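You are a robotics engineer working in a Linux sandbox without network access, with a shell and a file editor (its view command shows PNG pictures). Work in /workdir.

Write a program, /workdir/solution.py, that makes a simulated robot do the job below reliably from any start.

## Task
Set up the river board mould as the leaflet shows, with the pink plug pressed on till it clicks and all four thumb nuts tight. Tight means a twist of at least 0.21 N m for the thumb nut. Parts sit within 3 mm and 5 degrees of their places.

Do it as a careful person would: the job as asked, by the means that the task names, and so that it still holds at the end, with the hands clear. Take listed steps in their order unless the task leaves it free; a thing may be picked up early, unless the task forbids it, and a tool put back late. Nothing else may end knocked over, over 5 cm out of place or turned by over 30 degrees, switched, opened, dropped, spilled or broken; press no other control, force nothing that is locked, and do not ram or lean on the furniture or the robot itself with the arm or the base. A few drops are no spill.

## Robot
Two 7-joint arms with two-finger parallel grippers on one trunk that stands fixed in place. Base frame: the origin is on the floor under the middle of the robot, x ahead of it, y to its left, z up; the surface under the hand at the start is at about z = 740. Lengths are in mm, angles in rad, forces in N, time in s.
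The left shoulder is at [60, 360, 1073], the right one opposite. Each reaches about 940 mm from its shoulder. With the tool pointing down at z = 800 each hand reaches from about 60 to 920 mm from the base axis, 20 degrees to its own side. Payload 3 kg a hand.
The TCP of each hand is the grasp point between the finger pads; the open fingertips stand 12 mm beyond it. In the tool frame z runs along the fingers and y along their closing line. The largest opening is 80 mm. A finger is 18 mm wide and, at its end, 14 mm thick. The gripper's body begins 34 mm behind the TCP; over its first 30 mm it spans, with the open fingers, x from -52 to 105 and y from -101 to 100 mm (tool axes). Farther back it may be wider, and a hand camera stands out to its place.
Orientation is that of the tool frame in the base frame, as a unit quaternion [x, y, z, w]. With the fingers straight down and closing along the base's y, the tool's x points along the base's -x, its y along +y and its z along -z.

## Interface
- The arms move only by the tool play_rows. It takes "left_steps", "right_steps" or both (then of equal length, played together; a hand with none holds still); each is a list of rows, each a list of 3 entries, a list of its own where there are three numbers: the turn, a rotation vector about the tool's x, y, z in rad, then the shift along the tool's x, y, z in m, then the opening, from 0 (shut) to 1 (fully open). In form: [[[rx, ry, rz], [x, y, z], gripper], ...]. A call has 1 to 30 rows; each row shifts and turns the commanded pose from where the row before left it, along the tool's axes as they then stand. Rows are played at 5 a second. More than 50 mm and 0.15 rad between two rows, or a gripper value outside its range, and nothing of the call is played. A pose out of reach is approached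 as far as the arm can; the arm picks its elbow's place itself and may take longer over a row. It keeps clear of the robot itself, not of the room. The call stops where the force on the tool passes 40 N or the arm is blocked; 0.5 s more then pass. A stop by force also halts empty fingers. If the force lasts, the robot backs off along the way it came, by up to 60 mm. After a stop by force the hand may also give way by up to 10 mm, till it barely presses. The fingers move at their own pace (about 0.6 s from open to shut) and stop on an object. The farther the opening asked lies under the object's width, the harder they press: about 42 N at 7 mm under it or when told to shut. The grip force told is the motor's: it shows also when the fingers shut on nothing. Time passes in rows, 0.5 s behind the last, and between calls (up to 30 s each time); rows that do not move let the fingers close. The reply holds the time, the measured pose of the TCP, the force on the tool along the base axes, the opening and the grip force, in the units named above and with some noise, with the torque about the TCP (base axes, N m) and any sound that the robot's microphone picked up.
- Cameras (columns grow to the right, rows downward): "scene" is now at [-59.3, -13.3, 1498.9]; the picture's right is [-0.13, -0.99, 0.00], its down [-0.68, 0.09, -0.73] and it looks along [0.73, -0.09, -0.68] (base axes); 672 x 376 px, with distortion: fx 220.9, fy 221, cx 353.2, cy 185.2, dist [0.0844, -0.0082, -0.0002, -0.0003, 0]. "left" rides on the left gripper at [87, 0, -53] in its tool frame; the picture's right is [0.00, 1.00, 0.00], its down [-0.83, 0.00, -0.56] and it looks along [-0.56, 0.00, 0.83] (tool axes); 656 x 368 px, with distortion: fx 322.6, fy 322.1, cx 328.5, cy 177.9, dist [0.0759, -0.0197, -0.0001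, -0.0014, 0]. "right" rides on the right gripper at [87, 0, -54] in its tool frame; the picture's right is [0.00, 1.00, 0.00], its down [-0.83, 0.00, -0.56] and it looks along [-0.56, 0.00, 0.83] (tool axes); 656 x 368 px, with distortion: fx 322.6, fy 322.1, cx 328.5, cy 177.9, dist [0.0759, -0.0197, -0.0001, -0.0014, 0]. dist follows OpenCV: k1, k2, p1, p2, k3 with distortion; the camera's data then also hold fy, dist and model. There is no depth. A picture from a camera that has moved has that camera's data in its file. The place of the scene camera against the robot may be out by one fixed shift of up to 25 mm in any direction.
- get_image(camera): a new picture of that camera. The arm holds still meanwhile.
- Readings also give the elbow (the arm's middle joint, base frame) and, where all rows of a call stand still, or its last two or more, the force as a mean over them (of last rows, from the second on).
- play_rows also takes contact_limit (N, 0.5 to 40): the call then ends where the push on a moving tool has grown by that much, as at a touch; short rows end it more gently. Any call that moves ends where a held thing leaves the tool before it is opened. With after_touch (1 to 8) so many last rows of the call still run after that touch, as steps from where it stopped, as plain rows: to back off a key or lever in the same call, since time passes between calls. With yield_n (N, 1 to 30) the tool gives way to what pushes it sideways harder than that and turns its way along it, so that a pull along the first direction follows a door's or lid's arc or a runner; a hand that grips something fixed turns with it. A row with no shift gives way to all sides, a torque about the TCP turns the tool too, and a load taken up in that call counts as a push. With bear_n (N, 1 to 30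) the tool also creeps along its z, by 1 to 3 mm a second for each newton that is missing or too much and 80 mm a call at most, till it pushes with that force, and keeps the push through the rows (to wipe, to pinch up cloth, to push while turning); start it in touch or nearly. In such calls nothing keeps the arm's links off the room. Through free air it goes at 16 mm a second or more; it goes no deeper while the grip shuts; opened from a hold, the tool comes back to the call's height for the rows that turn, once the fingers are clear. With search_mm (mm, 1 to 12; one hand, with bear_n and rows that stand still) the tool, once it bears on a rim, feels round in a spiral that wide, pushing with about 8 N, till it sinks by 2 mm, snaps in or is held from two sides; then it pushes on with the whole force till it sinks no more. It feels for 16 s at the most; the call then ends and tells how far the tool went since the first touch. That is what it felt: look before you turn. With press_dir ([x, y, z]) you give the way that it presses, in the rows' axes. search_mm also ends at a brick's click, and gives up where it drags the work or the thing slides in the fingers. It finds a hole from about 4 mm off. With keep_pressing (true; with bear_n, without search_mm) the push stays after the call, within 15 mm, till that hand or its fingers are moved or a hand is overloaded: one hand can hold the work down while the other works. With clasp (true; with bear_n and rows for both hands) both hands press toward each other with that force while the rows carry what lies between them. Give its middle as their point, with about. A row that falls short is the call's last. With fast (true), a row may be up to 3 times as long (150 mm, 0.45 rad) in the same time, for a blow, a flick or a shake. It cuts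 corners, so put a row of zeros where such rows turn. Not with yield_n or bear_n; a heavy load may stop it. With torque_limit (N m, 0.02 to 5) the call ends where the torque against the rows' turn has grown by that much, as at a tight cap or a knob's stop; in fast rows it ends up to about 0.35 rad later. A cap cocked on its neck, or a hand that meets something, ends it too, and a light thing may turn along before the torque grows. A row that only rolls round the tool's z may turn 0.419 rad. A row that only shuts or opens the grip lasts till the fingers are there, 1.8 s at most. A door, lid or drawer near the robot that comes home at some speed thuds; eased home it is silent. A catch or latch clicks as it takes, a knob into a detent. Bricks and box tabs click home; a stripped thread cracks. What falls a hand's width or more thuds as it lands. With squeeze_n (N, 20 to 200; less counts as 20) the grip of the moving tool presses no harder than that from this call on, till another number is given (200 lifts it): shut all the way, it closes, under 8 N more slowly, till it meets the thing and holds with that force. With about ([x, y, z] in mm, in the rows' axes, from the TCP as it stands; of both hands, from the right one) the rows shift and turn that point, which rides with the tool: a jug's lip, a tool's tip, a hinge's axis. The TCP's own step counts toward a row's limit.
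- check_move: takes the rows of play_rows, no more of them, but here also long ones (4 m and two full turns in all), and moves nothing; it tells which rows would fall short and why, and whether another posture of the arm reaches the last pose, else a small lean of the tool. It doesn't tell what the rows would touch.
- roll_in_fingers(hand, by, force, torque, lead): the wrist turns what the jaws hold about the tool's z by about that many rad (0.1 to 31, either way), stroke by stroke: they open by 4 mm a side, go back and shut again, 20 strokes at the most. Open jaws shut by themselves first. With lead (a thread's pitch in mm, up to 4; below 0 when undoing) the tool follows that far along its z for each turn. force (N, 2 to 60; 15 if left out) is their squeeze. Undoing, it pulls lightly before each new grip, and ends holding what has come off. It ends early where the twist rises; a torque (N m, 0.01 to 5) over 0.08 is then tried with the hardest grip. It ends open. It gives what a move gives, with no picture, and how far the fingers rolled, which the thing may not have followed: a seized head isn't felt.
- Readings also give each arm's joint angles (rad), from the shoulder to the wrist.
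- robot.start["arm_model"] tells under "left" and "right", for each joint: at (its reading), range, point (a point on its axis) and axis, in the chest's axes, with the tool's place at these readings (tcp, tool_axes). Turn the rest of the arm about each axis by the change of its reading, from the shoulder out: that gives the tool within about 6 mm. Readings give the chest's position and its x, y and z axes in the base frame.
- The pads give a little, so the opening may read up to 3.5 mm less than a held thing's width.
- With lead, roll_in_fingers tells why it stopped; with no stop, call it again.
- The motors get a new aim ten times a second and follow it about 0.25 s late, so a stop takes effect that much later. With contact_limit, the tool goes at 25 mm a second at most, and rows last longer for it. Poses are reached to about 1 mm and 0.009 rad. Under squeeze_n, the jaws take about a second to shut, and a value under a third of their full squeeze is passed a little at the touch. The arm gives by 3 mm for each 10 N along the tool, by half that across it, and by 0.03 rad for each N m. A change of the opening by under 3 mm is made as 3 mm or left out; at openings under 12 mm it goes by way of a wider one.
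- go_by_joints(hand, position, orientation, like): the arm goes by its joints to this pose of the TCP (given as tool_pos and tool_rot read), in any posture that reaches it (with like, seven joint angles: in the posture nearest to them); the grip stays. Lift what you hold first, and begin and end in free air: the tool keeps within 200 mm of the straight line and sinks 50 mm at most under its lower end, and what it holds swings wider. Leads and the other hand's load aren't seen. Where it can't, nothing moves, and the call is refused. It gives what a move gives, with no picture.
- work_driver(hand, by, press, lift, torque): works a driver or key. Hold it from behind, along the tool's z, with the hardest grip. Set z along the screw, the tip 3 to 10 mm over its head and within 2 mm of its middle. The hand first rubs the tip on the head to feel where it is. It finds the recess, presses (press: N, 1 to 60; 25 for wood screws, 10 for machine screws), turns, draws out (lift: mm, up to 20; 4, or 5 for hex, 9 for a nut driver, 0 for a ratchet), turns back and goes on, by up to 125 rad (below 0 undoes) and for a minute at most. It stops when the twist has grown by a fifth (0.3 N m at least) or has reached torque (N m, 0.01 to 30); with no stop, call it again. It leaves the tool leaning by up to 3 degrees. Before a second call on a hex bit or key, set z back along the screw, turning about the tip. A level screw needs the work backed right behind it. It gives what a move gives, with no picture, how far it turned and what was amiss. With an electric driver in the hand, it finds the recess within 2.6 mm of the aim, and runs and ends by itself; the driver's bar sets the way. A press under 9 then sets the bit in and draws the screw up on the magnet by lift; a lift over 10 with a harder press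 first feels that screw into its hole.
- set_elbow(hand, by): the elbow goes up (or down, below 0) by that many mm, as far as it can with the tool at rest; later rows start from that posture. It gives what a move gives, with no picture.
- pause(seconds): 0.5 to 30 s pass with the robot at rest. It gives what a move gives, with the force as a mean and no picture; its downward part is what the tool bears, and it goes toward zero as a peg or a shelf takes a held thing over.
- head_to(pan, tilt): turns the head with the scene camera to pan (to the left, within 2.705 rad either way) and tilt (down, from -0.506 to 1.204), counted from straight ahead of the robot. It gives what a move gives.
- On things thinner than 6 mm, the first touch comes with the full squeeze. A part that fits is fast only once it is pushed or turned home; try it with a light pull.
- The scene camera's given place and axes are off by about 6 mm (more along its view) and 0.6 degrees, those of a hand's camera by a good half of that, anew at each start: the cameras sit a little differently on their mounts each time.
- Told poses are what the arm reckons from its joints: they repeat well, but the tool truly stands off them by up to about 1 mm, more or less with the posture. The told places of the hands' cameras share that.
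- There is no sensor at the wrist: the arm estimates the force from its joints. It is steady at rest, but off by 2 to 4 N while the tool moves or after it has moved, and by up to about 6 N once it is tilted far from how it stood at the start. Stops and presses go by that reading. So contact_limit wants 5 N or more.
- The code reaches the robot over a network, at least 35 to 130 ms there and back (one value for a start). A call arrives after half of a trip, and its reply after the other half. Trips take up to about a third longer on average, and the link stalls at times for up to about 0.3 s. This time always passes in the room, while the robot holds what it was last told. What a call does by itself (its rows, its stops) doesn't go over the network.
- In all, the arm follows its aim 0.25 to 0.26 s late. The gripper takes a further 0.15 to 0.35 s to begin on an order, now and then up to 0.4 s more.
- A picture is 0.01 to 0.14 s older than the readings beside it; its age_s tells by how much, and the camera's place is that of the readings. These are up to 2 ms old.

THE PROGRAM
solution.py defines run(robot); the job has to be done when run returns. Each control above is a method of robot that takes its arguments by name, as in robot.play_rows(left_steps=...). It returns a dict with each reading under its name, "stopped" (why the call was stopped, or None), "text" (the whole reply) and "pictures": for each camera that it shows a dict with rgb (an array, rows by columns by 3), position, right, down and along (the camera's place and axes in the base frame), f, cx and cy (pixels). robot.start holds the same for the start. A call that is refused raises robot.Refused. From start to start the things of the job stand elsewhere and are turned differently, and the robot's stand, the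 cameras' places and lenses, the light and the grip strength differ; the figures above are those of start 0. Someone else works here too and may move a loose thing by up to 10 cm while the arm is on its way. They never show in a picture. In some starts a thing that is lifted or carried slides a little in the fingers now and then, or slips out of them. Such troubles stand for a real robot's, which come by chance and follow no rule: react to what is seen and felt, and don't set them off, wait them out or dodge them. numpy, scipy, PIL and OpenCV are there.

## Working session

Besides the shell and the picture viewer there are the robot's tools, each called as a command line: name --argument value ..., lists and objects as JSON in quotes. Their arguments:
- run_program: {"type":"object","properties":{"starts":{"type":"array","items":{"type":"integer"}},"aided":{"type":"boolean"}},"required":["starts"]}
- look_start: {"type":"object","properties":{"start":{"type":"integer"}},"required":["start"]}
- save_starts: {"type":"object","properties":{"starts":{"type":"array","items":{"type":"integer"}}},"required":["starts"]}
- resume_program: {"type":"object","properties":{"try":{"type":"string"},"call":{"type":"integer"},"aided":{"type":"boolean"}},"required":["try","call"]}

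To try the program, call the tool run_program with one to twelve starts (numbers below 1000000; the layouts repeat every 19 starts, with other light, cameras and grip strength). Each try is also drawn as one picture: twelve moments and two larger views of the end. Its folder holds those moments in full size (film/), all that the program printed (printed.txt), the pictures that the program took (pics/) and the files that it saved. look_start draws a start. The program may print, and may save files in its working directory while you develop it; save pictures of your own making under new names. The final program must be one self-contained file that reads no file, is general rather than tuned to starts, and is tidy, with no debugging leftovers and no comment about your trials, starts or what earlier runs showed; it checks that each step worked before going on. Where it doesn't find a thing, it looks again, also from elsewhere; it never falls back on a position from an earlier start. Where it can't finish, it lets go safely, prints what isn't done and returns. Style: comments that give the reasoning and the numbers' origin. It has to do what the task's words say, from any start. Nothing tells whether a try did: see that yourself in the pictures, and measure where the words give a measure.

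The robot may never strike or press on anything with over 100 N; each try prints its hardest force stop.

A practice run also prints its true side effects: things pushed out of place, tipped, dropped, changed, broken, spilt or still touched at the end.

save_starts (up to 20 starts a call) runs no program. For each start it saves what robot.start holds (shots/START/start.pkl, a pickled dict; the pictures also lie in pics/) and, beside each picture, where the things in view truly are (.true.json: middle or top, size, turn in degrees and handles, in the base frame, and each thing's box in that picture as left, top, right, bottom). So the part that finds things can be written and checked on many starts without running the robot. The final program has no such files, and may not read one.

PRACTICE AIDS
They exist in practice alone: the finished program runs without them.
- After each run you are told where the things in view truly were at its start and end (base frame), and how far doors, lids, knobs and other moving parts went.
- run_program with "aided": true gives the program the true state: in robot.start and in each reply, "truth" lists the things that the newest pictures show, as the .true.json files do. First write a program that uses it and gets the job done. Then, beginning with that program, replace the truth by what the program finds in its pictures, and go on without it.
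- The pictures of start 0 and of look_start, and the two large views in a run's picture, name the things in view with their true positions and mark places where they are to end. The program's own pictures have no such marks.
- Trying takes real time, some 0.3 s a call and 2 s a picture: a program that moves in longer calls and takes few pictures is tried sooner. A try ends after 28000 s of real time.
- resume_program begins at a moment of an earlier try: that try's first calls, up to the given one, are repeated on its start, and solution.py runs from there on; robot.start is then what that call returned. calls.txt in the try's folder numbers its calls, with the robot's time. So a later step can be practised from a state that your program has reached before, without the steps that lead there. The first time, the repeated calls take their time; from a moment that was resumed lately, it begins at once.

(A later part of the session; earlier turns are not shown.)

View /workdir/runs/060_start102/film.png

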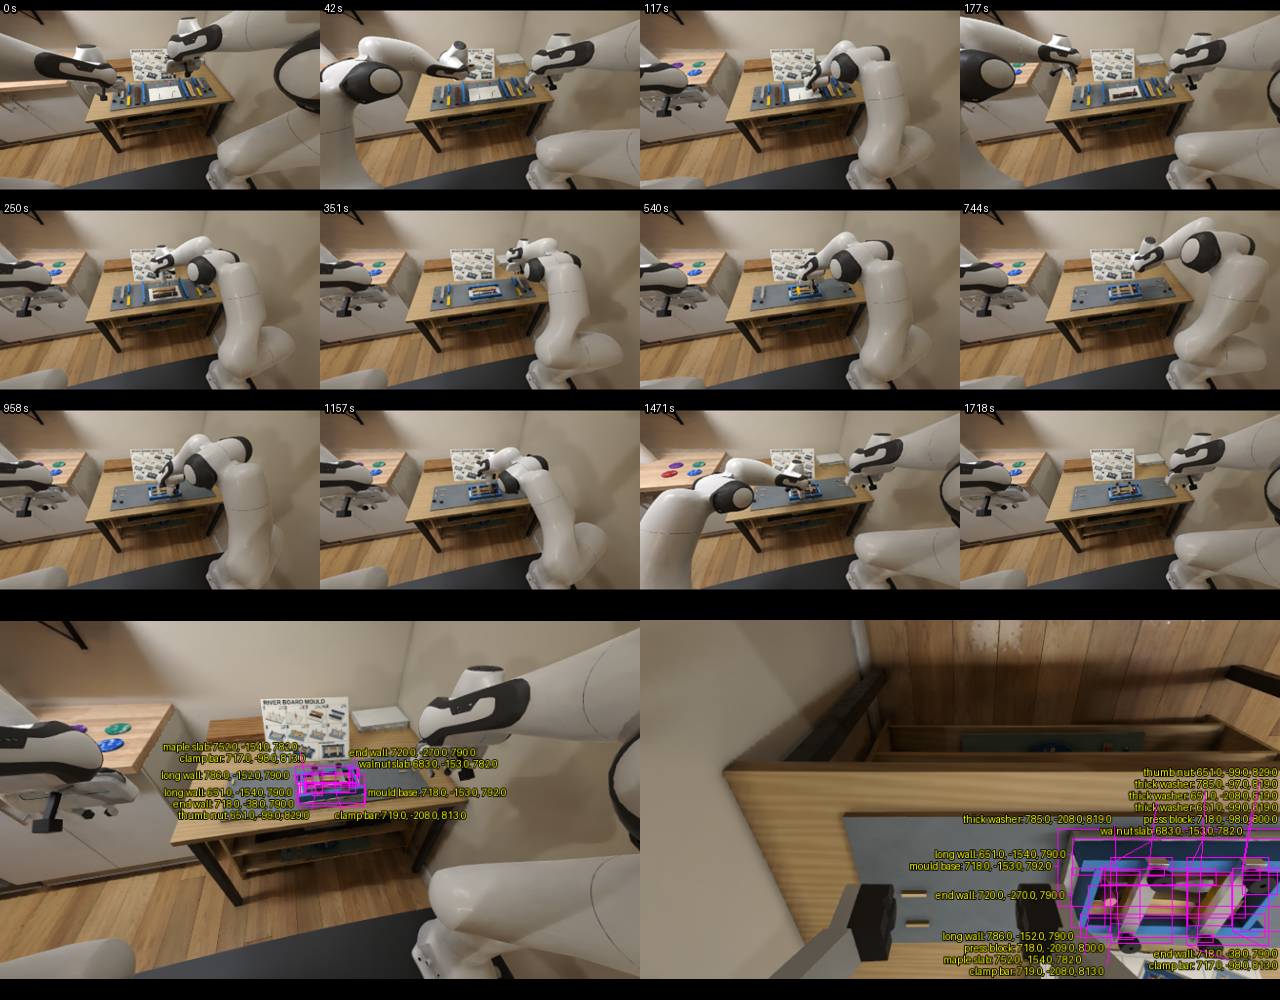

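```bash
cd /workdir; cp -r src dev/src_060; cat src/00_head.py src/10_geometry.py src/20_parts.py
```

```text
"""Sets up the river board mould as its leaflet shows.

The hand cameras find the parts by their outlines. Each part is then taken, seen again in the
fingers together with the mould, lowered by feel and checked where it lies. After any trouble the
robot lets go, looks over the bench anew and repeats the step.
"""

import collections
import contextlib
import copy
import functools
import itertools

import cv2
import numpy as np
from numpy.linalg import inv as inverse, norm
from scipy.optimize import linear_sum_assignment
from scipy.spatial.transform import Rotation

# ---------------------------------------------------------------- geometry
# Poses are 4 x 4 matrices; lengths are in mm and angles in rad.

DEG, QUARTER = np.pi / 180, np.pi / 2
UP = np.array([0.0, 0.0, 1.0])
FAR = 35.0                                  # distances between bodies are told up to this


def pose(rotation=np.eye(3), position=(0, 0, 0)):
    result = np.eye(4)
    result[:3, :3], result[:3, 3] = rotation, position
    return result


def shift(x, y, z):
    return pose(position=(x, y, z))


def turn(x, y, z):
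    """The pose that turns by a rotation vector."""
    return pose(cv2.Rodrigues(np.array([x, y, z], float))[0])


def level(x, y, z, yaw=0.0):
    return shift(x, y, z) @ turn(0, 0, yaw)


def from_twist(twist):
    return shift(*twist[:3]) @ turn(*twist[3:])


def to_twist(frame):
    return np.r_[frame[:3, 3], Rotation.from_matrix(frame[:3, :3]).as_rotvec()]


def carry(frame, points):
    return np.asarray(points) @ frame[:3, :3].T + frame[:3, 3]


def yaw_of(frame):
    return np.arctan2(frame[1, 0] - frame[0, 1], frame[0, 0] + frame[1, 1])


def lean_of(frame):
    return np.arccos(np.clip(frame[2, 2], -1, 1))


def wrap(angle, period=2 * np.pi):
    return (angle + period / 2) % period - period / 2


def dot(a, b):
    return np.sum(a * b, axis=-1)


def unit(vectors):
    return vectors / np.maximum(norm(vectors, axis=-1, keepdims=True), 1e-9)


def rectangle(x0, x1, y0, y1):
    return np.array([[x0, y0], [x1, y0], [x1, y1], [x0, y1]], float)


def circle(x, y, radius, count):
    angles = np.arange(count) * 2 * np.pi / count
    return np.c_[x + radius * np.cos(angles), y + radius * np.sin(angles)]


def along(a, b, step):
    """Points about a step apart between a and b, none at the corners themselves."""
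    count = max(1, round(norm(b - a) / step))
    return a + np.outer((np.arange(count) + 0.5) / count, b - a)


class Shape:
    """A rigid body: the edges that a camera sees of it, and convex solids that fill it."""

    def __init__(self):
        # An edge sample: its place and direction, the normals of its two faces, the ways
        # across these faces, and how far the picture may differ from the model there.
        self.edges = np.zeros((0, 7, 3))
        self.rods = []                      # cylinders, whose outline depends on the view
        self.solids = []                    # (normals, offsets): inside, normals . p < offsets
        self.bounds, self.radius = None, 0  # the box (in that form) and the ball round them all
        self.skin = np.zeros((0, 3))        # points round their sides and in their middles

    def add_edge(self, points, direction, normals, ways, slack=0.0):
        rest = np.array([direction, *normals, *ways, [slack, 0, 0]], float)
        rows = [np.vstack([point, rest]) for point in points]
        self.edges = np.concatenate([self.edges, rows])

    def outline(self, polygon, z0, z1, step=3.0, bottom=True):
        """The edges of an upright prism; the polygon runs anticlockwise."""
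        ring = np.c_[polygon, np.zeros(len(polygon))]
        sides = np.roll(ring, -1, axis=0) - ring
        outward = unit(np.cross(sides, UP))
        rise, width = UP * (z1 - z0), np.ptp(polygon, axis=0).min()
        for i, (start, side, out) in enumerate(zip(ring, sides, outward)):
            points = along(start, start + side, step)
            self.add_edge(points + UP * z1, unit(side), (UP, out), (-out * width, -rise))
            if bottom:                      # the shadow under a thing blurs its lower edge
                self.add_edge(points + UP * z0, unit(side), (-UP, out), (-out * width, rise), 0.5)
            if np.cross(unit(sides[i - 1]), unit(side))[2] > 0.7:
                self.add_edge(along(start + UP * z0, start + UP * z1, step), UP,
                              (outward[i - 1], out), (-sides[i - 1], side))
        return self

    def fill(self, polygon, z0, z1, upper=None):
        """A convex solid that hides things and takes up room; it tapers to an upper polygon."""
        low, high = (np.c_[ring, np.full(len(ring), z)] for ring, z in
                     ((polygon, z0), (polygon if upper is None else upper, z1)))
        outward = unit(np.cross(np.roll(low, -1, axis=0) - low, high - low))
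        self.solids.append((np.vstack([outward, UP, -UP]), np.r_[dot(outward, low), z1, -z0]))
        for ring in np.linspace(low, high, 2 + int((z1 - z0) / 6)):
            rim = [along(a, b, 6) for a, b in zip(ring, np.roll(ring, -1, axis=0))]
            self.skin = np.vstack([self.skin, ring, *rim])
        self.skin = np.vstack([self.skin, (low + high).mean(axis=0) / 2])
        axes = np.vstack([np.eye(3), -np.eye(3)])
        self.bounds = axes, (self.skin @ axes.T).max(axis=0)
        self.radius = norm(self.skin, axis=1).max()
        return self

    def box(self, length, width, z0, z1, bottom=True):
        polygon = rectangle(-length / 2, length / 2, -width / 2, width / 2)
        return self.outline(polygon, z0, z1, bottom=bottom).fill(polygon, z0, z1)

    def rod(self, x, y, radius, z0, z1, top=True, bottom=True, slack=0.0):
        count, rise = max(12, int(3.5 * radius)), UP * (z1 - z0)
        for out in np.c_[circle(0, 0, 1, count), np.zeros(count)]:
            point, direction, across = out * radius + [x, y, 0], np.cross(UP, out), -out * radius
            if top:
                self.add_edge([point + UP * z1], direction, (UP, out), (across, -rise), slack)
            if bottom:
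                self.add_edge([point + UP * z0], direction, (-UP, out), (across, rise), 0.5)
        self.rods.append((x, y, radius, z0, z1, slack))
        return self.fill(circle(x, y, radius, 12), z0, z1)

    def far_rim(self, x, y, radius, z, slack):
        """Of the end of a rod that is rounded or chamfered only the far side shows as an edge."""
        for out in np.c_[circle(0, 0, 1, 24), np.zeros(24)]:
            self.add_edge([out * radius + [x, y, z]], np.cross(UP, out), (-out, -out),
                          (-2 * radius * out, -2 * radius * out), slack)
        return self

    def hole(self, x, y, radius, z):
        for out in np.c_[circle(0, 0, 1, 16), np.zeros(16)]:
            self.add_edge([out * radius + [x, y, z]], np.cross(out, UP), (UP, UP),
                          (2 * radius * out, -2 * radius * out))
        return self

    def seen_from(self, eye):
        """The edge samples that face an eye (given in the body's own frame)."""
        sight = unit(eye - self.edges[:, 0])
        facing = dot(self.edges[:, 2:4], sight[:, None])
        samples = [self.edges[facing.max(axis=1) > 0.03]]
        for x, y, radius, z0, z1, slack in self.rods:
            distance = np.hypot(eye[0] - x, eye[1] - y)
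            for side in (-1, 1) if distance > 1.5 * radius else ():
                angle = np.arctan2(eye[1] - y, eye[0] - x) + side * np.arccos(radius / distance)
                out = np.array([np.cos(angle), np.sin(angle), 0])
                foot, toward = out * radius + [x, y, 0], side * np.cross(out, UP)
                rest = [UP, toward, -toward, -2 * radius * out, -2 * radius * out, [slack, 0, 0]]
                samples.append([[point, *rest] for point in
                                along(foot + UP * (z0 + 0.5), foot + UP * (z1 - 0.5), 2.0)])
        return np.concatenate(samples)

    def hides(self, eye, points, margin):
        """Which points lie behind the body, grown by a margin, as seen from the eye."""
        def crossed(rays, normals, offsets):
            rate, room = rays @ normals.T, offsets + margin - normals @ eye
            cut = room / np.where(abs(rate) < 1e-9, 1e-9, rate)
            enter = np.where(rate < -1e-9, cut, 0).max(axis=1)
            return enter < np.minimum(np.where(rate > -1e-9, cut, 1).min(axis=1), 1)

        hidden = crossed(points - eye, *self.bounds)
        if hidden.any():
            rays = points[hidden] - eye
            hidden[hidden] = np.any([crossed(rays, *solid) for solid in self.solids], axis=0)
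        return hidden

    def distance(self, points):
        """About how far the nearest of the points is from the body; below 0 inside it."""
        normals, offsets = self.bounds
        points = points[(points @ normals.T - offsets).max(axis=1) < FAR]
        return min([FAR] + [(points @ normals.T - offsets).max(axis=1).min()
                            for normals, offsets in self.solids if len(points)])


class Lying(Shape):
    """A round body on its side, with its upper end toward -x. It takes up the room of a box."""

    def __init__(self, standing):
        super().__init__()
        half, radius = standing.skin[:, 2].max() / 2, standing.skin[:, 0].max()
        self.standing, self.frame = standing, shift(half, 0, radius) @ turn(0, -QUARTER, 0)
        polygon = rectangle(-half, half, -radius, radius)
        self.outline(polygon, 0, radius).fill(polygon, 0, 2 * radius)

    def seen_from(self, eye):
        samples = self.standing.seen_from(carry(inverse(self.frame), eye))
        samples[:, :6] = samples[:, :6] @ self.frame[:3, :3].T
        samples[:, 0] += self.frame[:3, 3]
        return samples

    def hides(self, eye, points, margin):
        into = inverse(self.frame)
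        return self.standing.hides(carry(into, eye), carry(into, points), margin)
# ---------------------------------------------------------------- the kit
# Sizes were measured in close pictures of the parts. A part's frame lies in the middle of its
# underside, with x along it. The mould's frame lies under the middle of its base, on the mat:
# x runs from the side marked FRONT to the back, y to the left.

PLATE, WALL_TOP, BAR_TOP, STUD_TOP = 20.0, 56.0, 66.0, 81.0     # heights over the mat
STUDS = [(x, y) for y in (55, -55) for x in (-67, 67)]
PIN = (0, -90)
PAD = 9.0                                   # half a finger's width
TIP = 12.0                                  # the fingertips stand this far beyond the TCP
FINGERTIPS = np.c_[rectangle(-PAD, PAD, -14.5, 14.5), np.full(4, TIP)]   # their corners when shut
# The slabs' widths, every 6 mm along them.
MAPLE_WIDTHS = [37.9, 37.4, 36.4, 35.2, 33.6, 31.9, 30.4, 29.5, 29.0, 29.4, 30.1, 31.4, 32.8,
                34.0, 35.0, 35.6, 36.0, 36.1, 36.1, 36.4, 37.0, 37.9, 39.0, 40.3, 41.4, 42.2,
                42.4, 41.9, 40.9, 39.4, 37.7, 36.1, 34.7, 33.6, 33.2, 33.0, 33.0]
WALNUT_WIDTHS = [33.2, 32.4, 31.7, 31.4, 31.6, 31.8, 31.9, 31.9, 31.7, 31.3, 30.8, 30.3, 30.3,
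                 30.7, 31.7, 33.1, 34.8, 36.7, 38.6, 39.9, 40.7, 40.8, 40.5, 39.9, 39.1, 38.4,
                 38.1, 38.0, 38.2, 38.2, 38.2, 37.9, 37.1, 35.9, 34.2, 32.5, 31.0]


def base_shape():
    """A plate on low feet. Of a stud's chamfered end only the far rim shows as a sharp edge."""
    shape = Shape().box(160, 280, 3.3, PLATE)
    for x, y in STUDS:
        shape.rod(x, y, 3, PLATE, STUD_TOP - 1, top=False, bottom=False)
        shape.far_rim(x, y, 3, STUD_TOP - 0.9, 0.15)
    return shape.rod(*PIN, 4, PLATE, PLATE + 9, top=False, bottom=False)


def mirrored(half):
    """A polygon from the corners of its half at +x."""
    return np.array(half + [(-x, y) for x, y in half[::-1]])


def long_wall_shape():
    """Its two grooves face +y."""
    near, far = 109.2, 122.8
    shape = Shape().outline(
        mirrored([(140, -10), (140, 10), (far, 10), (far, 4), (near, 4), (near, 10)]), 0, 36)
    for x0, x1, y1 in (-140, 140, 4), (-140, -far, 10), (-near, near, 10), (far, 140, 10):
        shape.fill(rectangle(x0, x1, -10, y1), 0, 36)
    return shape.hole(-55, 0, 3.75, 36).hole(55, 0, 3.75, 36)


def slab_shape(widths, side):
    """Its wavy edge faces +y (side 1) or -y (side -1)."""
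    x, half = np.linspace(-108, 108, len(widths)), max(widths) / 2
    wave = np.c_[x, side * (np.array(widths) - half)]
    polygon = np.vstack([[(-108, -side * half), (108, -side * half)], wave[::-1]])
    shape = Shape().outline(polygon[::side], 0, 20)
    for i in range(0, len(x) - 1, 3):
        piece = np.array([(x[i], -side * half), (x[i + 3], -side * half), wave[i + 3], wave[i]])
        shape.fill(piece[::side], 0, 20)
    return shape


def end_wall_shape(width, height):
    """Its edges are rounded, which makes it look a little smaller and blurs them."""
    half = width / 2
    shape = Shape().outline(rectangle(-61.8, 61.8, 0.15 - half, half - 0.15), 0.2, height - 0.2)
    shape.edges[:, 6, 0] = 0.3
    return shape.fill(rectangle(-62, 62, -half, half), 0, height)


def press_block_shape():
    """A bridge on two feet."""
    shape = Shape().outline(rectangle(-53, 53, -12, 12), 0, 16, bottom=False)
    for x0, x1, z0 in (-53, 53, 6), (-53, -29, 0), (29, 53, 0):
        shape.fill(rectangle(x0, x1, -12, 12), z0, 16)
    return shape


def block_on_side_shape():
    shape = Shape().outline(mirrored([(53, -8), (53, 8), (29, 8), (29, 2)]), 0, 24)
    for x0, x1, y1 in (-53, 53, 2), (-53, -29, 8), (29, 53, 8):
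        shape.fill(rectangle(x0, x1, -8, y1), 0, 24)
    return shape


def block_on_back_shape():
    shape = Shape()
    for x0, x1, z1 in (-29, 29, 10), (-53, -29, 16), (29, 53, 16):
        shape.outline(rectangle(x0, x1, -12, 12), 0, z1).fill(rectangle(x0, x1, -12, 12), 0, z1)
    return shape


def plug_shape(squeezed):
    """Its top is rounded, so only the far rim shows. It is rubber, and narrower in a grip."""
    radius, slack = (8.6, 0.5) if squeezed else (9, 0.2)
    return Shape().rod(0, 0, radius, 0, 39.6, top=False, slack=slack).far_rim(0, 0, 8.9, 39.6, 0.2)


def toppled_plug_shape():
    """Its foot, with the hole for the pin, faces -x."""
    return Lying(Shape().rod(0, 0, 9, 0, 39.6, slack=0.2).hole(0, 0, 4, 39.6))


def nut_shape(upright):
    """A knurled wheel on a narrow boss."""
    wheel, boss = ((5, 16), (0, 5)) if upright else ((0, 11), (11, 16))
    shape = Shape().rod(0, 0, 13.7, *wheel, slack=0.25).hole(0, 0, 3.1, 16)
    return shape.rod(0, 0, 7, *boss, top=not upright, slack=0.25)


def finger_shape(gap, blur=0.0):
    """Both fingers in the tool frame: they are twice as thick at the roots as at the tips."""
    shape = Shape()
    for side in (-1, 1):
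        root, tip = (rectangle(-half - blur, half + blur,
                               *sorted(side * (gap / 2 + y) for y in (-blur, thickness + blur)))
                     for half, thickness in ((PAD + 1.5, 28), (PAD, 14.5)))
        shape.fill(root, -34, TIP + blur, tip)
    return shape


@functools.lru_cache(maxsize=None)
def hand_shape(gap):
    """The fingers, the gripper's body, the block on its one side and the camera with its strut."""
    shape = finger_shape(gap)
    for x0, x1, half, z in ((-21, 21, 101, -34), (-52, 0, 17, -46), (72, 106, 17, -44),
                            (0, 75, 17, -60)):
        shape.fill(rectangle(x0, x1, -half, half), -85, z)
    return shape


class Kind:
    """A kind of part.

    The period is the turn after which it looks the same (0: any turn). The hue is log(red / green)
    and log(blue / green) in pictures, give or take the cast. The tips are the heights on it down
    to which the fingertips may reach, the best one first.
    """

    def __init__(self, name, shape, period, hue=(0, 0), tips=(), cast=0.12):
        self.name, self.shape, self.period, self.tips = name, shape, period, tips
        self.hue, self.hue_spread = hue, cast + 0.25 * np.abs(hue)
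        self.size = np.ptp(shape.skin, axis=0)
        self.turns = [turn(0, 0, yaw) for yaw in np.arange(0, 2 * np.pi - 1e-6, period or 15 * DEG)]
        self.facings = (0, np.pi) if period > np.pi else (0,)     # turned round, it may differ
        self.upright, self.stances = self, [self]

    def may_lie(self, roll, shape, period, tips, yaw=0.0):
        """Adds a stance in which a fall may leave the part: rolled about its x, then turned."""
        other = Kind(self.name, shape, period, self.hue, tips)
        other.upright, other.roll, other.yaw = self, roll, yaw
        other.righted = (level(0, 0, other.size[2] / 2, yaw) @ turn(roll, 0, 0)
                         @ shift(0, 0, -self.size[2] / 2))        # the upright frame in its own
        self.stances.append(other)
        return other


class Thing:
    def __init__(self, kind, frame):
        self.kind, self.shape, self.pose = kind, kind.shape, frame

    def moved(self, motion):
        return Thing(self.kind, motion @ self.pose)

    def distance(self, shape, frame):
        """About how far it is from another body; below 0 where the two overlap."""
        between = inverse(self.pose) @ frame
        if norm(between[:3, 3]) > self.shape.radius + shape.radius + FAR:
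            return FAR
        return min(self.shape.distance(carry(between, shape.skin)),
                   shape.distance(carry(inverse(between), self.shape.skin)))


@contextlib.contextmanager
def supposed(thing, frame):
    """Lets a thing lie elsewhere for a while, in thought."""
    actual, thing.pose = thing.pose, frame
    yield
    thing.pose = actual


GREY, BLUE = (0.0, -0.03), (-0.56, 0.37)
WHITE = (225, 222, 215)                     # the base in a picture without a cast
BASE = Kind("mould base", base_shape(), 2 * np.pi, GREY, cast=0.3)    # sought before that is known
PLUG = Kind("plug", plug_shape(False), 0, (0.4, 0.15), (20, 25))
SQUEEZED_PLUG = Kind("plug", plug_shape(True), 0)
WALNUT = Kind("walnut slab", slab_shape(WALNUT_WIDTHS, 1), 2 * np.pi, (0.27, -0.17), (7, 9))
MAPLE = Kind("maple slab", slab_shape(MAPLE_WIDTHS, -1), 2 * np.pi, (0.18, -0.34), (7, 9))
LONG_WALL = Kind("long wall", long_wall_shape(), 2 * np.pi, BLUE, (23, 25.5))
END_WALL = Kind("end wall", end_wall_shape(12, 36), np.pi, BLUE, (23, 25.5))
BLOCK = Kind("press block", press_block_shape(), np.pi, (0.2, -1.4), (4, 6))
# The room in which a block lies that has been shifted by up to 5 mm to either side.
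STRAY_BLOCK = Kind("press block", Shape().box(106, 34, 0, 16), np.pi, tips=BLOCK.tips)
BAR = Kind("clamp bar", Shape().box(164, 24, 0, 10).hole(-67, 0, 4, 10).hole(67, 0, 4, 10),
           np.pi, GREY, (2, 4))
WASHER = Kind("washer", Shape().rod(0, 0, 9, 0, 3).hole(0, 0, 3.3, 3), 0, (0.08, -0.13), (-3, 0.4))
NUT = Kind("thumb nut", nut_shape(True), 0, GREY, (4, 6))
STICK = Kind("stick", Shape().box(40, 8, 0, 8), np.pi, (0.25, -0.4))
FENCE = Kind("fence", Shape().fill(rectangle(0, 20, -600, 600), 0, 200), 0)
# Walls, bars and washers look the same upside down. The grooves of a long wall that lies on its
# side are left out: which way they face is seen once it stands again.
LONG_WALL.may_lie(QUARTER, Shape().box(280, 36, 0, 20), 2 * np.pi, (5, 8))
END_WALL.may_lie(QUARTER, end_wall_shape(36, 12), 2 * np.pi, (2.5, 4))
WALNUT.may_lie(np.pi, slab_shape(WALNUT_WIDTHS, -1), 2 * np.pi, WALNUT.tips)
MAPLE.may_lie(np.pi, slab_shape(MAPLE_WIDTHS, 1), 2 * np.pi, MAPLE.tips)
BLOCK.may_lie(QUARTER, block_on_side_shape(), 2 * np.pi, (11, 13))
BLOCK.may_lie(np.pi, block_on_back_shape(), np.pi, (2.5, 4))
NUT.may_lie(np.pi, nut_shape(False), 0, (2.5, 4))
TOPPLED_PLUG = PLUG.may_lie(QUARTER, toppled_plug_shape(), 2 * np.pi, (2.5, 4), QUARTER)
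```

```bash
cd /workdir; cat src/30_vision.py src/35_search.py
```

```text
# ---------------------------------------------------------------- seeing
# Things are measured by fitting their models to the edges in the hand cameras' pictures.

class View:
    """A picture with the pose at which it was taken: the tool's, or else the head camera's."""

    def __init__(self, arm, picture):
        self.arm = arm
        if arm:                             # shapes ride on the tool, each at a pose of its own
            self.tool, self.riders = arm.tool, [(finger_shape(round(arm.gap), 1.0), np.eye(4))]
        else:
            axes = [picture[axis] for axis in ("right", "down", "along")]
            self.tool = pose(np.transpose(axes), picture["position"])
        self.focal = np.array([picture["f"], picture["fy"]])
        self.centre = np.array([picture["cx"], picture["cy"]])
        self.lens = picture["dist"]
        self.image = cv2.GaussianBlur(picture["rgb"].astype(np.float32), (0, 0), 0.7)
        self.size = np.array(self.image.shape[1::-1])
        self.nudge = np.eye(4)              # this posture's own error, where it is known

    @property
    def camera(self):
        return self.tool @ self.nudge @ self.arm.mount if self.arm else self.tool

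    def project(self, points):
        """Pixels of points in the base frame; far off the picture for those it cannot show."""
        local = carry(inverse(self.camera), points)
        depth = np.maximum(local[..., 2], 1.0)
        x, y = np.clip(local[..., 0] / depth, -1.5, 1.5), np.clip(local[..., 1] / depth, -1.5, 1.5)
        k1, k2, p1, p2, k3 = self.lens
        r2 = x * x + y * y
        gain = 1 + r2 * (k1 + r2 * (k2 + r2 * k3))
        bent = np.stack([x * gain + 2 * p1 * x * y + p2 * (r2 + 2 * x * x),
                         y * gain + 2 * p2 * x * y + p1 * (r2 + 2 * y * y)], axis=-1)
        return bent * self.focal + self.centre

    def contains(self, pixels, border=5):
        return np.all((pixels > border) & (pixels < self.size - border), axis=-1)

    def sample(self, pixels):
        pixels = pixels.astype(np.float32)
        colours = cv2.remap(self.image, pixels[..., 0], pixels[..., 1], cv2.INTER_LINEAR,
                            borderMode=cv2.BORDER_REPLICATE)
        return colours * self.arm.gain if self.arm else colours

    def shows(self, points, thing, others):
        """Which points on a thing are not hidden by itself, the hand or other things."""
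        eye = self.camera[:3, 3]
        into = inverse(thing.pose)
        shown = ~thing.shape.hides(carry(into, eye), carry(into, points), -0.4)
        # An edge close beside another thing's outline is as good as hidden, but one that only
        # touches that thing is not: so the others are grown and the points drawn toward the eye.
        drawn = points + 3 * unit(eye - points)
        for shape, frame in [(shape, self.tool @ held) for shape, held in self.riders] + [
                (other.shape, other.pose) for other in others if other is not thing]:
            into = inverse(frame)
            shown &= ~shape.hides(carry(into, eye), carry(into, drawn), 0.6)
        return shown


class Profiles:
    """The picture's edge strength across each visible edge sample of a thing."""

    STEP = 0.5                              # px between the values of a profile
    FAINT = 7.0                             # grey levels a px; the grain stays under that

    def __init__(self, view, thing, others, reach):
        eye = view.camera[:3, 3]
        edges = thing.shape.seen_from(carry(inverse(thing.pose), eye))
        edges = edges[view.contains(view.project(carry(thing.pose, edges[:, 0])))]
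        points, vectors = carry(thing.pose, edges[:, 0]), edges[:, 1:6] @ thing.pose[:3, :3].T
        pixels = view.project(points)
        tangent = unit(view.project(points + 0.1 * vectors[:, 0]) - pixels)
        normal = tangent[:, ::-1] * [1, -1]
        keep = view.shows(points, thing, others)
        for face in (1, 2):                 # the two edges of a face seen edge on run together
            width = abs(dot(view.project(points + vectors[:, face + 2]) - pixels, normal))
            keep &= (width > 3) | (width < 0.7) | (dot(vectors[:, face], eye - points) < 0)
        edges, points, pixels, tangent, normal = (
            values[keep] for values in (edges, points, pixels, tangent, normal))
        self.view, self.count, self.points, self.local = view, len(points), points, edges[:, 0]
        # px across the edge for a mm of shift along each base axis, and for a twist of the thing
        self.rate = np.stack([dot(view.project(points + 0.05 * axis) - pixels, normal) / 0.05
                              for axis in np.eye(3)], axis=-1)
        self.jacobian = self.twist_rate(thing.pose)
        # The models are good to a tenth of a millimetre, which counts close to the camera.
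        self.slack = np.hypot(edges[:, 6, 0], 0.1) * norm(self.rate, axis=1)
        half = int(reach / self.STEP) + 2
        self.offsets = np.arange(-half, half + 1) * self.STEP
        self.strength = np.zeros((self.count, len(self.offsets)), np.float32)
        if self.count:
            line = pixels[:, None] + normal[:, None] * self.offsets[:, None]
            colours = sum(view.sample(line + k * tangent[:, None]) for k in (-1, 0, 1)) / 3
            self.strength[:, 1:-1] = norm(colours[:, 2:] - colours[:, :-2], axis=2)

    def twist_rate(self, frame):
        """px across each edge for a twist of the thing in the axes of a frame."""
        rate = self.rate @ frame[:3, :3]
        return np.c_[rate, np.cross(carry(inverse(frame), self.points), rate)]

    def peaks(self):
        """From 0 to 1 at the strength's peaks: a strong edge counts little more than a fair one."""
        strength = self.strength
        top = (strength >= np.roll(strength, 1, 1)) & (strength >= np.roll(strength, -1, 1))
        return top * strength ** 2 / (strength ** 2 + (1.5 * self.FAINT) ** 2)

    def nearest(self, width):
        """The offset in px of the best edge near each sample, and its weight in a fit."""
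        merit = self.peaks() * np.sqrt(self.strength) * np.exp(-0.5 * (self.offsets / width) ** 2)
        rows, best = np.arange(self.count), merit[:, 2:-2].argmax(axis=1) + 2
        before, peak, after = (self.strength[rows, best + k] for k in (-1, 0, 1))
        bend = np.minimum(before - 2 * peak + after, -1e-3)
        offset = self.offsets[best] + self.STEP * np.clip(0.5 * (before - after) / bend, -1, 1)
        variance = 0.3 ** 2 + self.slack ** 2 + (0.6 * self.FAINT / (peak + 0.1)) ** 2
        weight = (merit[rows, best] > 0) / variance / (1 + (offset / width) ** 2 / variance) ** 2
        self.found = (peak > 0.7 * self.FAINT) & (abs(offset) < 1.2 + self.slack)
        return offset, weight / 4           # neighbouring samples share their errors


def best_twist(jacobian, peaks, spread):
    """The twist, within the spread, that lays the most edge samples on their profiles' peaks."""
    every = 1 + len(peaks) // 600
    jacobian, peaks = jacobian[::every] * spread / Profiles.STEP, peaks[::every].astype(np.float32)
    rows, middle = np.arange(len(peaks)), peaks.shape[1] // 2
    # Samples of a kind that is rare (the ends of a long part) count for more than the many others.
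    share = dot(jacobian @ inverse(jacobian.T @ jacobian + np.eye(6)), jacobian)
    weight = np.sqrt(share) / np.sqrt(share).sum()

    def scores(trials, blur):
        kernel = np.exp(-0.5 * (np.arange(-12, 13) * Profiles.STEP / blur) ** 2)
        widened = np.max([np.roll(peaks, k - 12, 1) * v for k, v in enumerate(kernel)], axis=0)
        columns = np.clip(np.rint(trials @ jacobian.T).astype(int) + middle, 0, 2 * middle)
        return widened[rows, columns] @ weight - 0.004 * dot(trials, trials)

    # From coarse to fine: each round scatters new trials about the best of the last.
    random = np.random.default_rng(0)
    trials = np.vstack([np.zeros(6), random.normal(size=(2500, 6)) * 1.2])
    for blur, keep in ((2.0, 60), (1.4, 30), (1.0, 15), (0.8, 1)):
        best = trials[np.argsort(-scores(trials, blur))[:keep]]
        scatter = inverse(jacobian.T @ jacobian / len(rows) / (3 * blur) ** 2 + 3 * np.eye(6))
        trials = np.vstack([best, best[random.integers(keep, size=1200)]
                            + random.multivariate_normal(np.zeros(6), scatter, 1200)])
    return best[0] * spread


def adjust(twists, spreads, terms):
    """One least-squares step for some twists, each expected to lie within its spread.

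    A term holds the numbers of the twists that it depends on, the px across some edges for these
    twists, and the edges' offsets and weights.
    """
    scale = spreads.ravel()
    matrix, vector = np.eye(scale.size), -twists.ravel() / scale
    for numbers, jacobian, offset, weight in terms:
        index = np.add.outer(6 * np.array(numbers), np.arange(6)).ravel()
        jacobian = jacobian * scale[index]
        matrix[np.ix_(index, index)] += jacobian.T * weight @ jacobian
        vector[index] += jacobian.T @ (weight * offset)
    return twists + spreads * np.linalg.solve(matrix, vector).reshape(-1, 6)


class Fit:
    """The motion that lays the edges of a group of things on those in some views.

    The spread says how far off the group may be: shifts and turns along the axes of the frame
    (the first thing's, if none is given). The other things have a little play against the first.
    The support is the share of the models' edges that the pictures then show.
    """

    PLAY = 0.3                              # mm; the holes are 0.6 to 2 mm wider than the studs

    def __init__(self, group, views, others, spread, frame=None):
        frame = group[0].pose if frame is None else frame
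        others = [other for other in others if other not in group]
        spreads = np.array([spread] + [
            np.array([1, 1, 0.5, 1e-3, 1e-3, 2 / thing.kind.size[0] if thing.kind.period else 1e-6])
            * self.PLAY * (1e-3 if thing is group[0] else 1) for thing in group])
        twists = np.zeros_like(spreads)
        self.support, self.views = 0.0, 0

        def place():
            self.twist = twists[0]
            self.motion = frame @ from_twist(self.twist) @ inverse(frame)
            self.poses = [self.motion @ thing.pose @ from_twist(own)
                          for thing, own in zip(group, twists[1:])]
            self.pose = self.poses[0]

        def measure(reach):
            place()
            trial = [Thing(thing.kind, where) for thing, where in zip(group, self.poses)]
            profiles = [(number, Profiles(view, thing, trial + others, reach))
                        for view in views for number, thing in enumerate(trial, 1)]
            return [(number, p, p.twist_rate(self.motion @ frame))
                    for number, p in profiles if p.count]

        seen = measure(1)
        if seen:
            jacobian = np.vstack([rate for _, _, rate in seen])
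            wander = norm(jacobian * spread, axis=1).max()
            peaks = np.vstack([p.peaks() for _, p, _ in measure(min(3 * wander + 6, 60))])
            twists[0] = best_twist(jacobian, peaks, spreads[0])
        for width in (2.0, 1.5, 1.2, 1.0):
            seen = measure(3)
            if not seen:
                break
            terms = [((0, number), np.c_[rate, p.jacobian], *p.nearest(width))
                     for number, p, rate in seen]
            twists = adjust(twists, spreads, terms)
            found = np.hstack([p.found for _, p, _ in seen])
            sharp = np.hstack([1 / (1 + 2 * p.slack) for _, p, _ in seen])
            self.support = found @ sharp / sharp.sum()
            self.views = len({p.view for _, p, _ in seen if p.count > 15})
        place()


def lying(kind, mm, degrees, height=0.6):
    """The spread of a thing that lies flat."""
    return [mm, mm, height, 0.05 * DEG, 0.05 * DEG, degrees * DEG if kind.period else 1e-6]


def plain(fit, kind):
    """Whether a thing is plainly there. Half of a model's edges may fit by chance; but the rounded
    plug and the knurled nut show fewer of theirs than the other parts do."""
    return fit.support > (0.55 if kind.upright in (PLUG, NUT) else 0.7)


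def calibrate(views, things, widths):
    """Finds how the cameras sit on the hands, together with the poses of things that lie flat.

    From differently turned views the things agree only if the mounts are right. Each view may be
    off by the arm's own error in that posture; the things share one error in height.
    """
    arms = list(dict.fromkeys(view.arm for view in views))
    blocks = arms + views + things + ["height"]
    # The robot's description has the mounts off by 4 mm and the arm by up to 1 mm.
    spreads = np.array([[4, 4, 4, DEG, DEG, DEG]] * len(arms)
                       + [[0.4, 0.4, 0.4, 0.08 * DEG, 0.08 * DEG, 0.08 * DEG]] * len(views)
                       + [[10, 10, 0.1, 1e-4, 1e-4, 5 * DEG]] * len(things)
                       + [[1e-3, 1e-3, 10, 1e-5, 1e-5, 1e-5]])
    twists = np.zeros((len(blocks), 6))
    twists[:len(arms + views)] = ([to_twist(inverse(MOUNT) @ arm.mount) for arm in arms]
                                  + [to_twist(view.nudge) for view in views])
    first = [thing.pose for thing in things]
    for width in widths:
        terms = []
        for view, thing in itertools.product(views, things):
            guess = thing.pose
            if width > 3:                   # far off as yet: let this view find the thing by itself
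                thing.pose = Fit([thing], [view], things, [5, 5, 4, 1e-3, 1e-3, DEG]).pose
            p = Profiles(view, thing, things, 3)
            if p.count:
                offset, weight = p.nearest(min(width, 2))
                offset += dot(p.rate, p.points - carry(guess, p.local))
                terms.append(([blocks.index(block) for block in (view.arm, view, thing, "height")],
                              np.c_[-p.twist_rate(view.camera), -p.twist_rate(view.tool),
                                    p.jacobian, p.twist_rate(np.eye(4))], offset, weight))
            thing.pose = guess
        twists = adjust(twists, spreads, terms)
        change = dict(zip(blocks, map(from_twist, twists)))
        for arm in arms:
            arm.mount = MOUNT @ change[arm]
        for view in views:
            view.nudge = change[view]
        for thing, frame in zip(things, first):
            thing.pose = shift(0, 0, change["height"][2, 3]) @ frame @ change[thing]
# ---------------------------------------------------------------- finding
# The pictures are laid onto the level plane of a part's top. Only what truly lies in that plane
# falls on the same spot in all of them, and there the top's outline and hue are looked for.

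MAT_THICKNESS = 12
ON_THE_MAT = (-50, 131)                     # along the mould's x, a part's middle is well on it
SEARCH = (330, 620)                         # how far from the base parts are looked for, along x, y


def plan_view(views, plane, xs, ys, kind):
    """For each cell of a plane: its edge's doubled angle as a vector, and how near its hue is."""
    points = carry(plane, np.stack([*np.meshgrid(xs, ys), np.zeros((len(ys), len(xs)))], axis=-1))
    total, seen = np.zeros((len(ys), len(xs), 3), np.float32), 0
    for view in views:
        pixels = view.project(points)
        colours = np.log(view.sample(pixels) + 5)
        dy, dx = np.gradient(colours, axis=(0, 1))
        edge = np.dstack([dot(dx, dx) - dot(dy, dy), 2 * dot(dx, dy)])
        edge /= norm(edge, axis=2, keepdims=True) + 0.07 ** 2     # a step of 7 % counts half
        miss = (colours[..., ::2] - colours[..., 1:2] - kind.hue) / kind.hue_spread
        distance = norm(points - view.camera[:3, 3], axis=2)      # near views are the sharp ones
        weight = (view.contains(pixels) * distance ** -4)[..., None]
        total += weight * np.dstack([edge, np.exp(-0.5 * dot(miss, miss))])
        seen += weight
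    return total / (seen + 1e-20)


def candidates(kind, views, ground, half_size, cell, count):
    """The likeliest poses of a part that lies on a level ground, with their scores up to 1."""
    edges = kind.shape.edges
    edges = edges[(abs(edges[:, 1, 2]) < 0.1) & (edges[:, 2, 2] > -0.5)]
    top = np.median(edges[:, 0, 2])
    edges = edges[abs(edges[:, 0, 2] - top) < 1]
    radius = norm(edges[:, 0, :2], axis=1).max()
    reach = int(radius / cell) + 2
    xs, ys = (cell * np.arange(-half // cell - reach, half // cell + reach) for half in half_size)
    plan = plan_view(views, ground @ shift(0, 0, top), xs, ys, kind).astype(np.float32)
    xs, ys = xs[reach:-reach], ys[reach:-reach]
    yaws = np.arange(0, kind.period or 1e-6, 2 * cell / radius)
    best, best_yaw = np.zeros((2, len(ys), len(xs)), np.float32)
    for yaw in yaws:
        points, out = (carry(turn(0, 0, yaw), v) for v in (edges[:, 0], np.cross(edges[:, 1], UP)))
        template = np.zeros((2 * reach + 1, 2 * reach + 1, 3), np.float32)
        for channel, where, value in ((0, points, out[:, 0] ** 2 - out[:, 1] ** 2),
                                      (1, points, 2 * out[:, 0] * out[:, 1]),
                                      (2, points - 1.5 * cell * out, 1)):
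            column, row = np.rint(where[:, :2].T / cell).astype(int) + reach
            np.add.at(template[..., channel], (row, column), value / len(edges) / 2)
        score = cv2.matchTemplate(plan, template, cv2.TM_CCORR)
        best_yaw[score > best] = yaw
        best = np.maximum(best, score)
    rows, columns = np.nonzero((best > 0) & (best == cv2.dilate(best, np.ones((7, 7)))))
    found = [(best[i, j], ground @ level(xs[j], ys[i], 0, best_yaw[i, j]))
             for i, j in zip(rows, columns)]
    return sorted(found, key=lambda candidate: -candidate[0])[:count]


def fits_between(thing, others, overlap=1.5):
    """Whether a thing can lie where it seems to, and is not one of the others seen again."""
    def same(other):                        # at a wrong height, it also seems to lie to one side
        apart = (other.pose - thing.pose)[:3, 3]
        return (other.kind.upright is thing.kind.upright
                and norm(apart) < 10 + min(abs(apart[2]), 25))

    return all(other.distance(thing.shape, thing.pose) > -overlap and not same(other)
               for other in others)


def can_rest(thing, mat, others):
    """Whether something bears a thing up; a part that the leaflet pictures would seem to float.

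    A long part may have pushed others a little aside in its fall.
    """
    low = carry(thing.pose, thing.shape.skin)[:, 2].min() < mat[2, 3] + STICK.size[2] + 2
    return (fits_between(thing, others, 5 if thing.kind.period else 1.5)
            and (low or not fits_between(thing, others, -4)))


def both_ways(kind, frame):
    """A rough outline does not tell a part from the same part turned round."""
    return [Thing(kind, frame @ turn(0, 0, yaw)) for yaw in kind.facings]


def find(kind, count, views, mat, known):
    """Up to so many parts of a kind on the mat, beside the things that are known.

    Bars and washers may lie on sticks, and a round part may have rolled off the mat. A part counts
    only if its whole model fits two views or more: its score and its support, each up to 1, have
    to average three quarters.
    """
    fits = []
    heights = [0] + [STICK.size[2]] * (kind in (BAR, WASHER)) + [-MAT_THICKNESS] * (not kind.period)
    for stance, height in itertools.product(kind.stances, heights):
        ground = mat @ shift(0, 0, height)
        for score, frame in candidates(stance, views, ground, SEARCH, 2, count + 14):
            if score > 0.45 and fits_between(Thing(stance, frame), known):
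                for guess in both_ways(stance, frame):
                    fit = Fit([guess], views, known, lying(kind, 1.5, 1, 1.5))
                    if fit.views > 1 and plain(fit, kind):
                        fits.append((score + fit.support, Thing(stance, fit.pose)))
    found = []
    for merit, thing in sorted(fits, key=lambda fit: -fit[0]):
        if merit > 1.5 and len(found) < count and fits_between(thing, known + found):
            found.append(thing)
    return found


def find_fallen(kind, views, mat, known):
    """A part that has fallen off the mat or onto other things, where it may lean; or None."""
    grounds = [mat @ shift(0, 0, height) for height in np.arange(-MAT_THICKNESS, BAR_TOP + 2, 5)]
    cell, guesses = 3 if kind.period else 2, []
    for stance in kind.stances:
        likely = [(score, frame) for ground in grounds
                  for score, frame in candidates(stance, views, ground, SEARCH, cell, 12)
                  if fits_between(Thing(stance, frame), known, 6)]
        for _, frame in sorted(likely, key=lambda guess: -guess[0])[:16]:
            guesses += both_ways(stance, frame)
    # A long part may have one end on a ledge, such as the mat's edge.
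    lean = np.arctan((MAT_THICKNESS + 2) / kind.size[0]) if kind.period else 12 * DEG
    spread = np.array([2.5, 2.5, 3, 10 * DEG, lean, 2 * DEG if kind.period else 1e-6])
    best, most = None, 0.7
    for thing in guesses:
        for share in (1, 0.6, 0.3):
            fit = Fit([thing], views, known, share * spread)
            thing.pose = fit.pose
        if lean_of(thing.pose) < 0.3 * lean:            # too little to tell from lying flat
            thing.pose = level(*thing.pose[:3, 3], yaw_of(thing.pose))
        if fit.support > most and fit.views > 1 and can_rest(thing, mat, known):
            best, most = thing, fit.support
    return best


def blots(kind, views, mat, height, known):
    """The likeliest spots at a height, on the mat or by it, that have a round part's size and hue.

    However the part lies, it shows as such a blot.
    """
    ground = mat @ shift(np.mean(ON_THE_MAT), 0, height)
    return [frame for _, frame in candidates(kind, views, ground, (130, 540), 2, 200)
            if fits_between(Thing(kind, frame), [t for t in known if t.kind is not STICK], 0)][:4]


def find_on_edge(kind, views, mat, known):
    """A washer or nut that stands free on its rim, or a washer that leans on its stick; or None.

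    Against a stick it can lean by 26 to 63 degrees.
    """
    radius, half = kind.size[0] / 2, kind.size[2] / 2
    stances = [(QUARTER, 0), (QUARTER, -MAT_THICKNESS), (52 * DEG, 0), (35 * DEG, 0)]
    best, most = None, 0.75
    for lean, floor in stances if kind is WASHER else stances[:2]:
        height = floor + radius * np.sin(lean) + half * np.cos(lean)
        spread = [3, 3, 0.5, 1e-3, 1e-3 + 8 * DEG * np.cos(lean), 10 * DEG]
        for blot, yaw in itertools.product(blots(kind, views, mat, height - half, known),
                                           np.arange(12) * 30 * DEG):
            middle = level(*blot[:2, 3], mat[2, 3] + height, yaw)
            thing = Thing(kind, middle @ turn(0, lean, 0) @ shift(0, 0, -half))
            fit = Fit([thing], views, known, spread, middle)
            thing.pose = fit.pose
            if (fit.support > most and fit.views > 2 and fits_between(thing, known)
                    and fits_between(thing, known, -2) == (lean == QUARTER)):
                best, most = thing, fit.support
    return best
```

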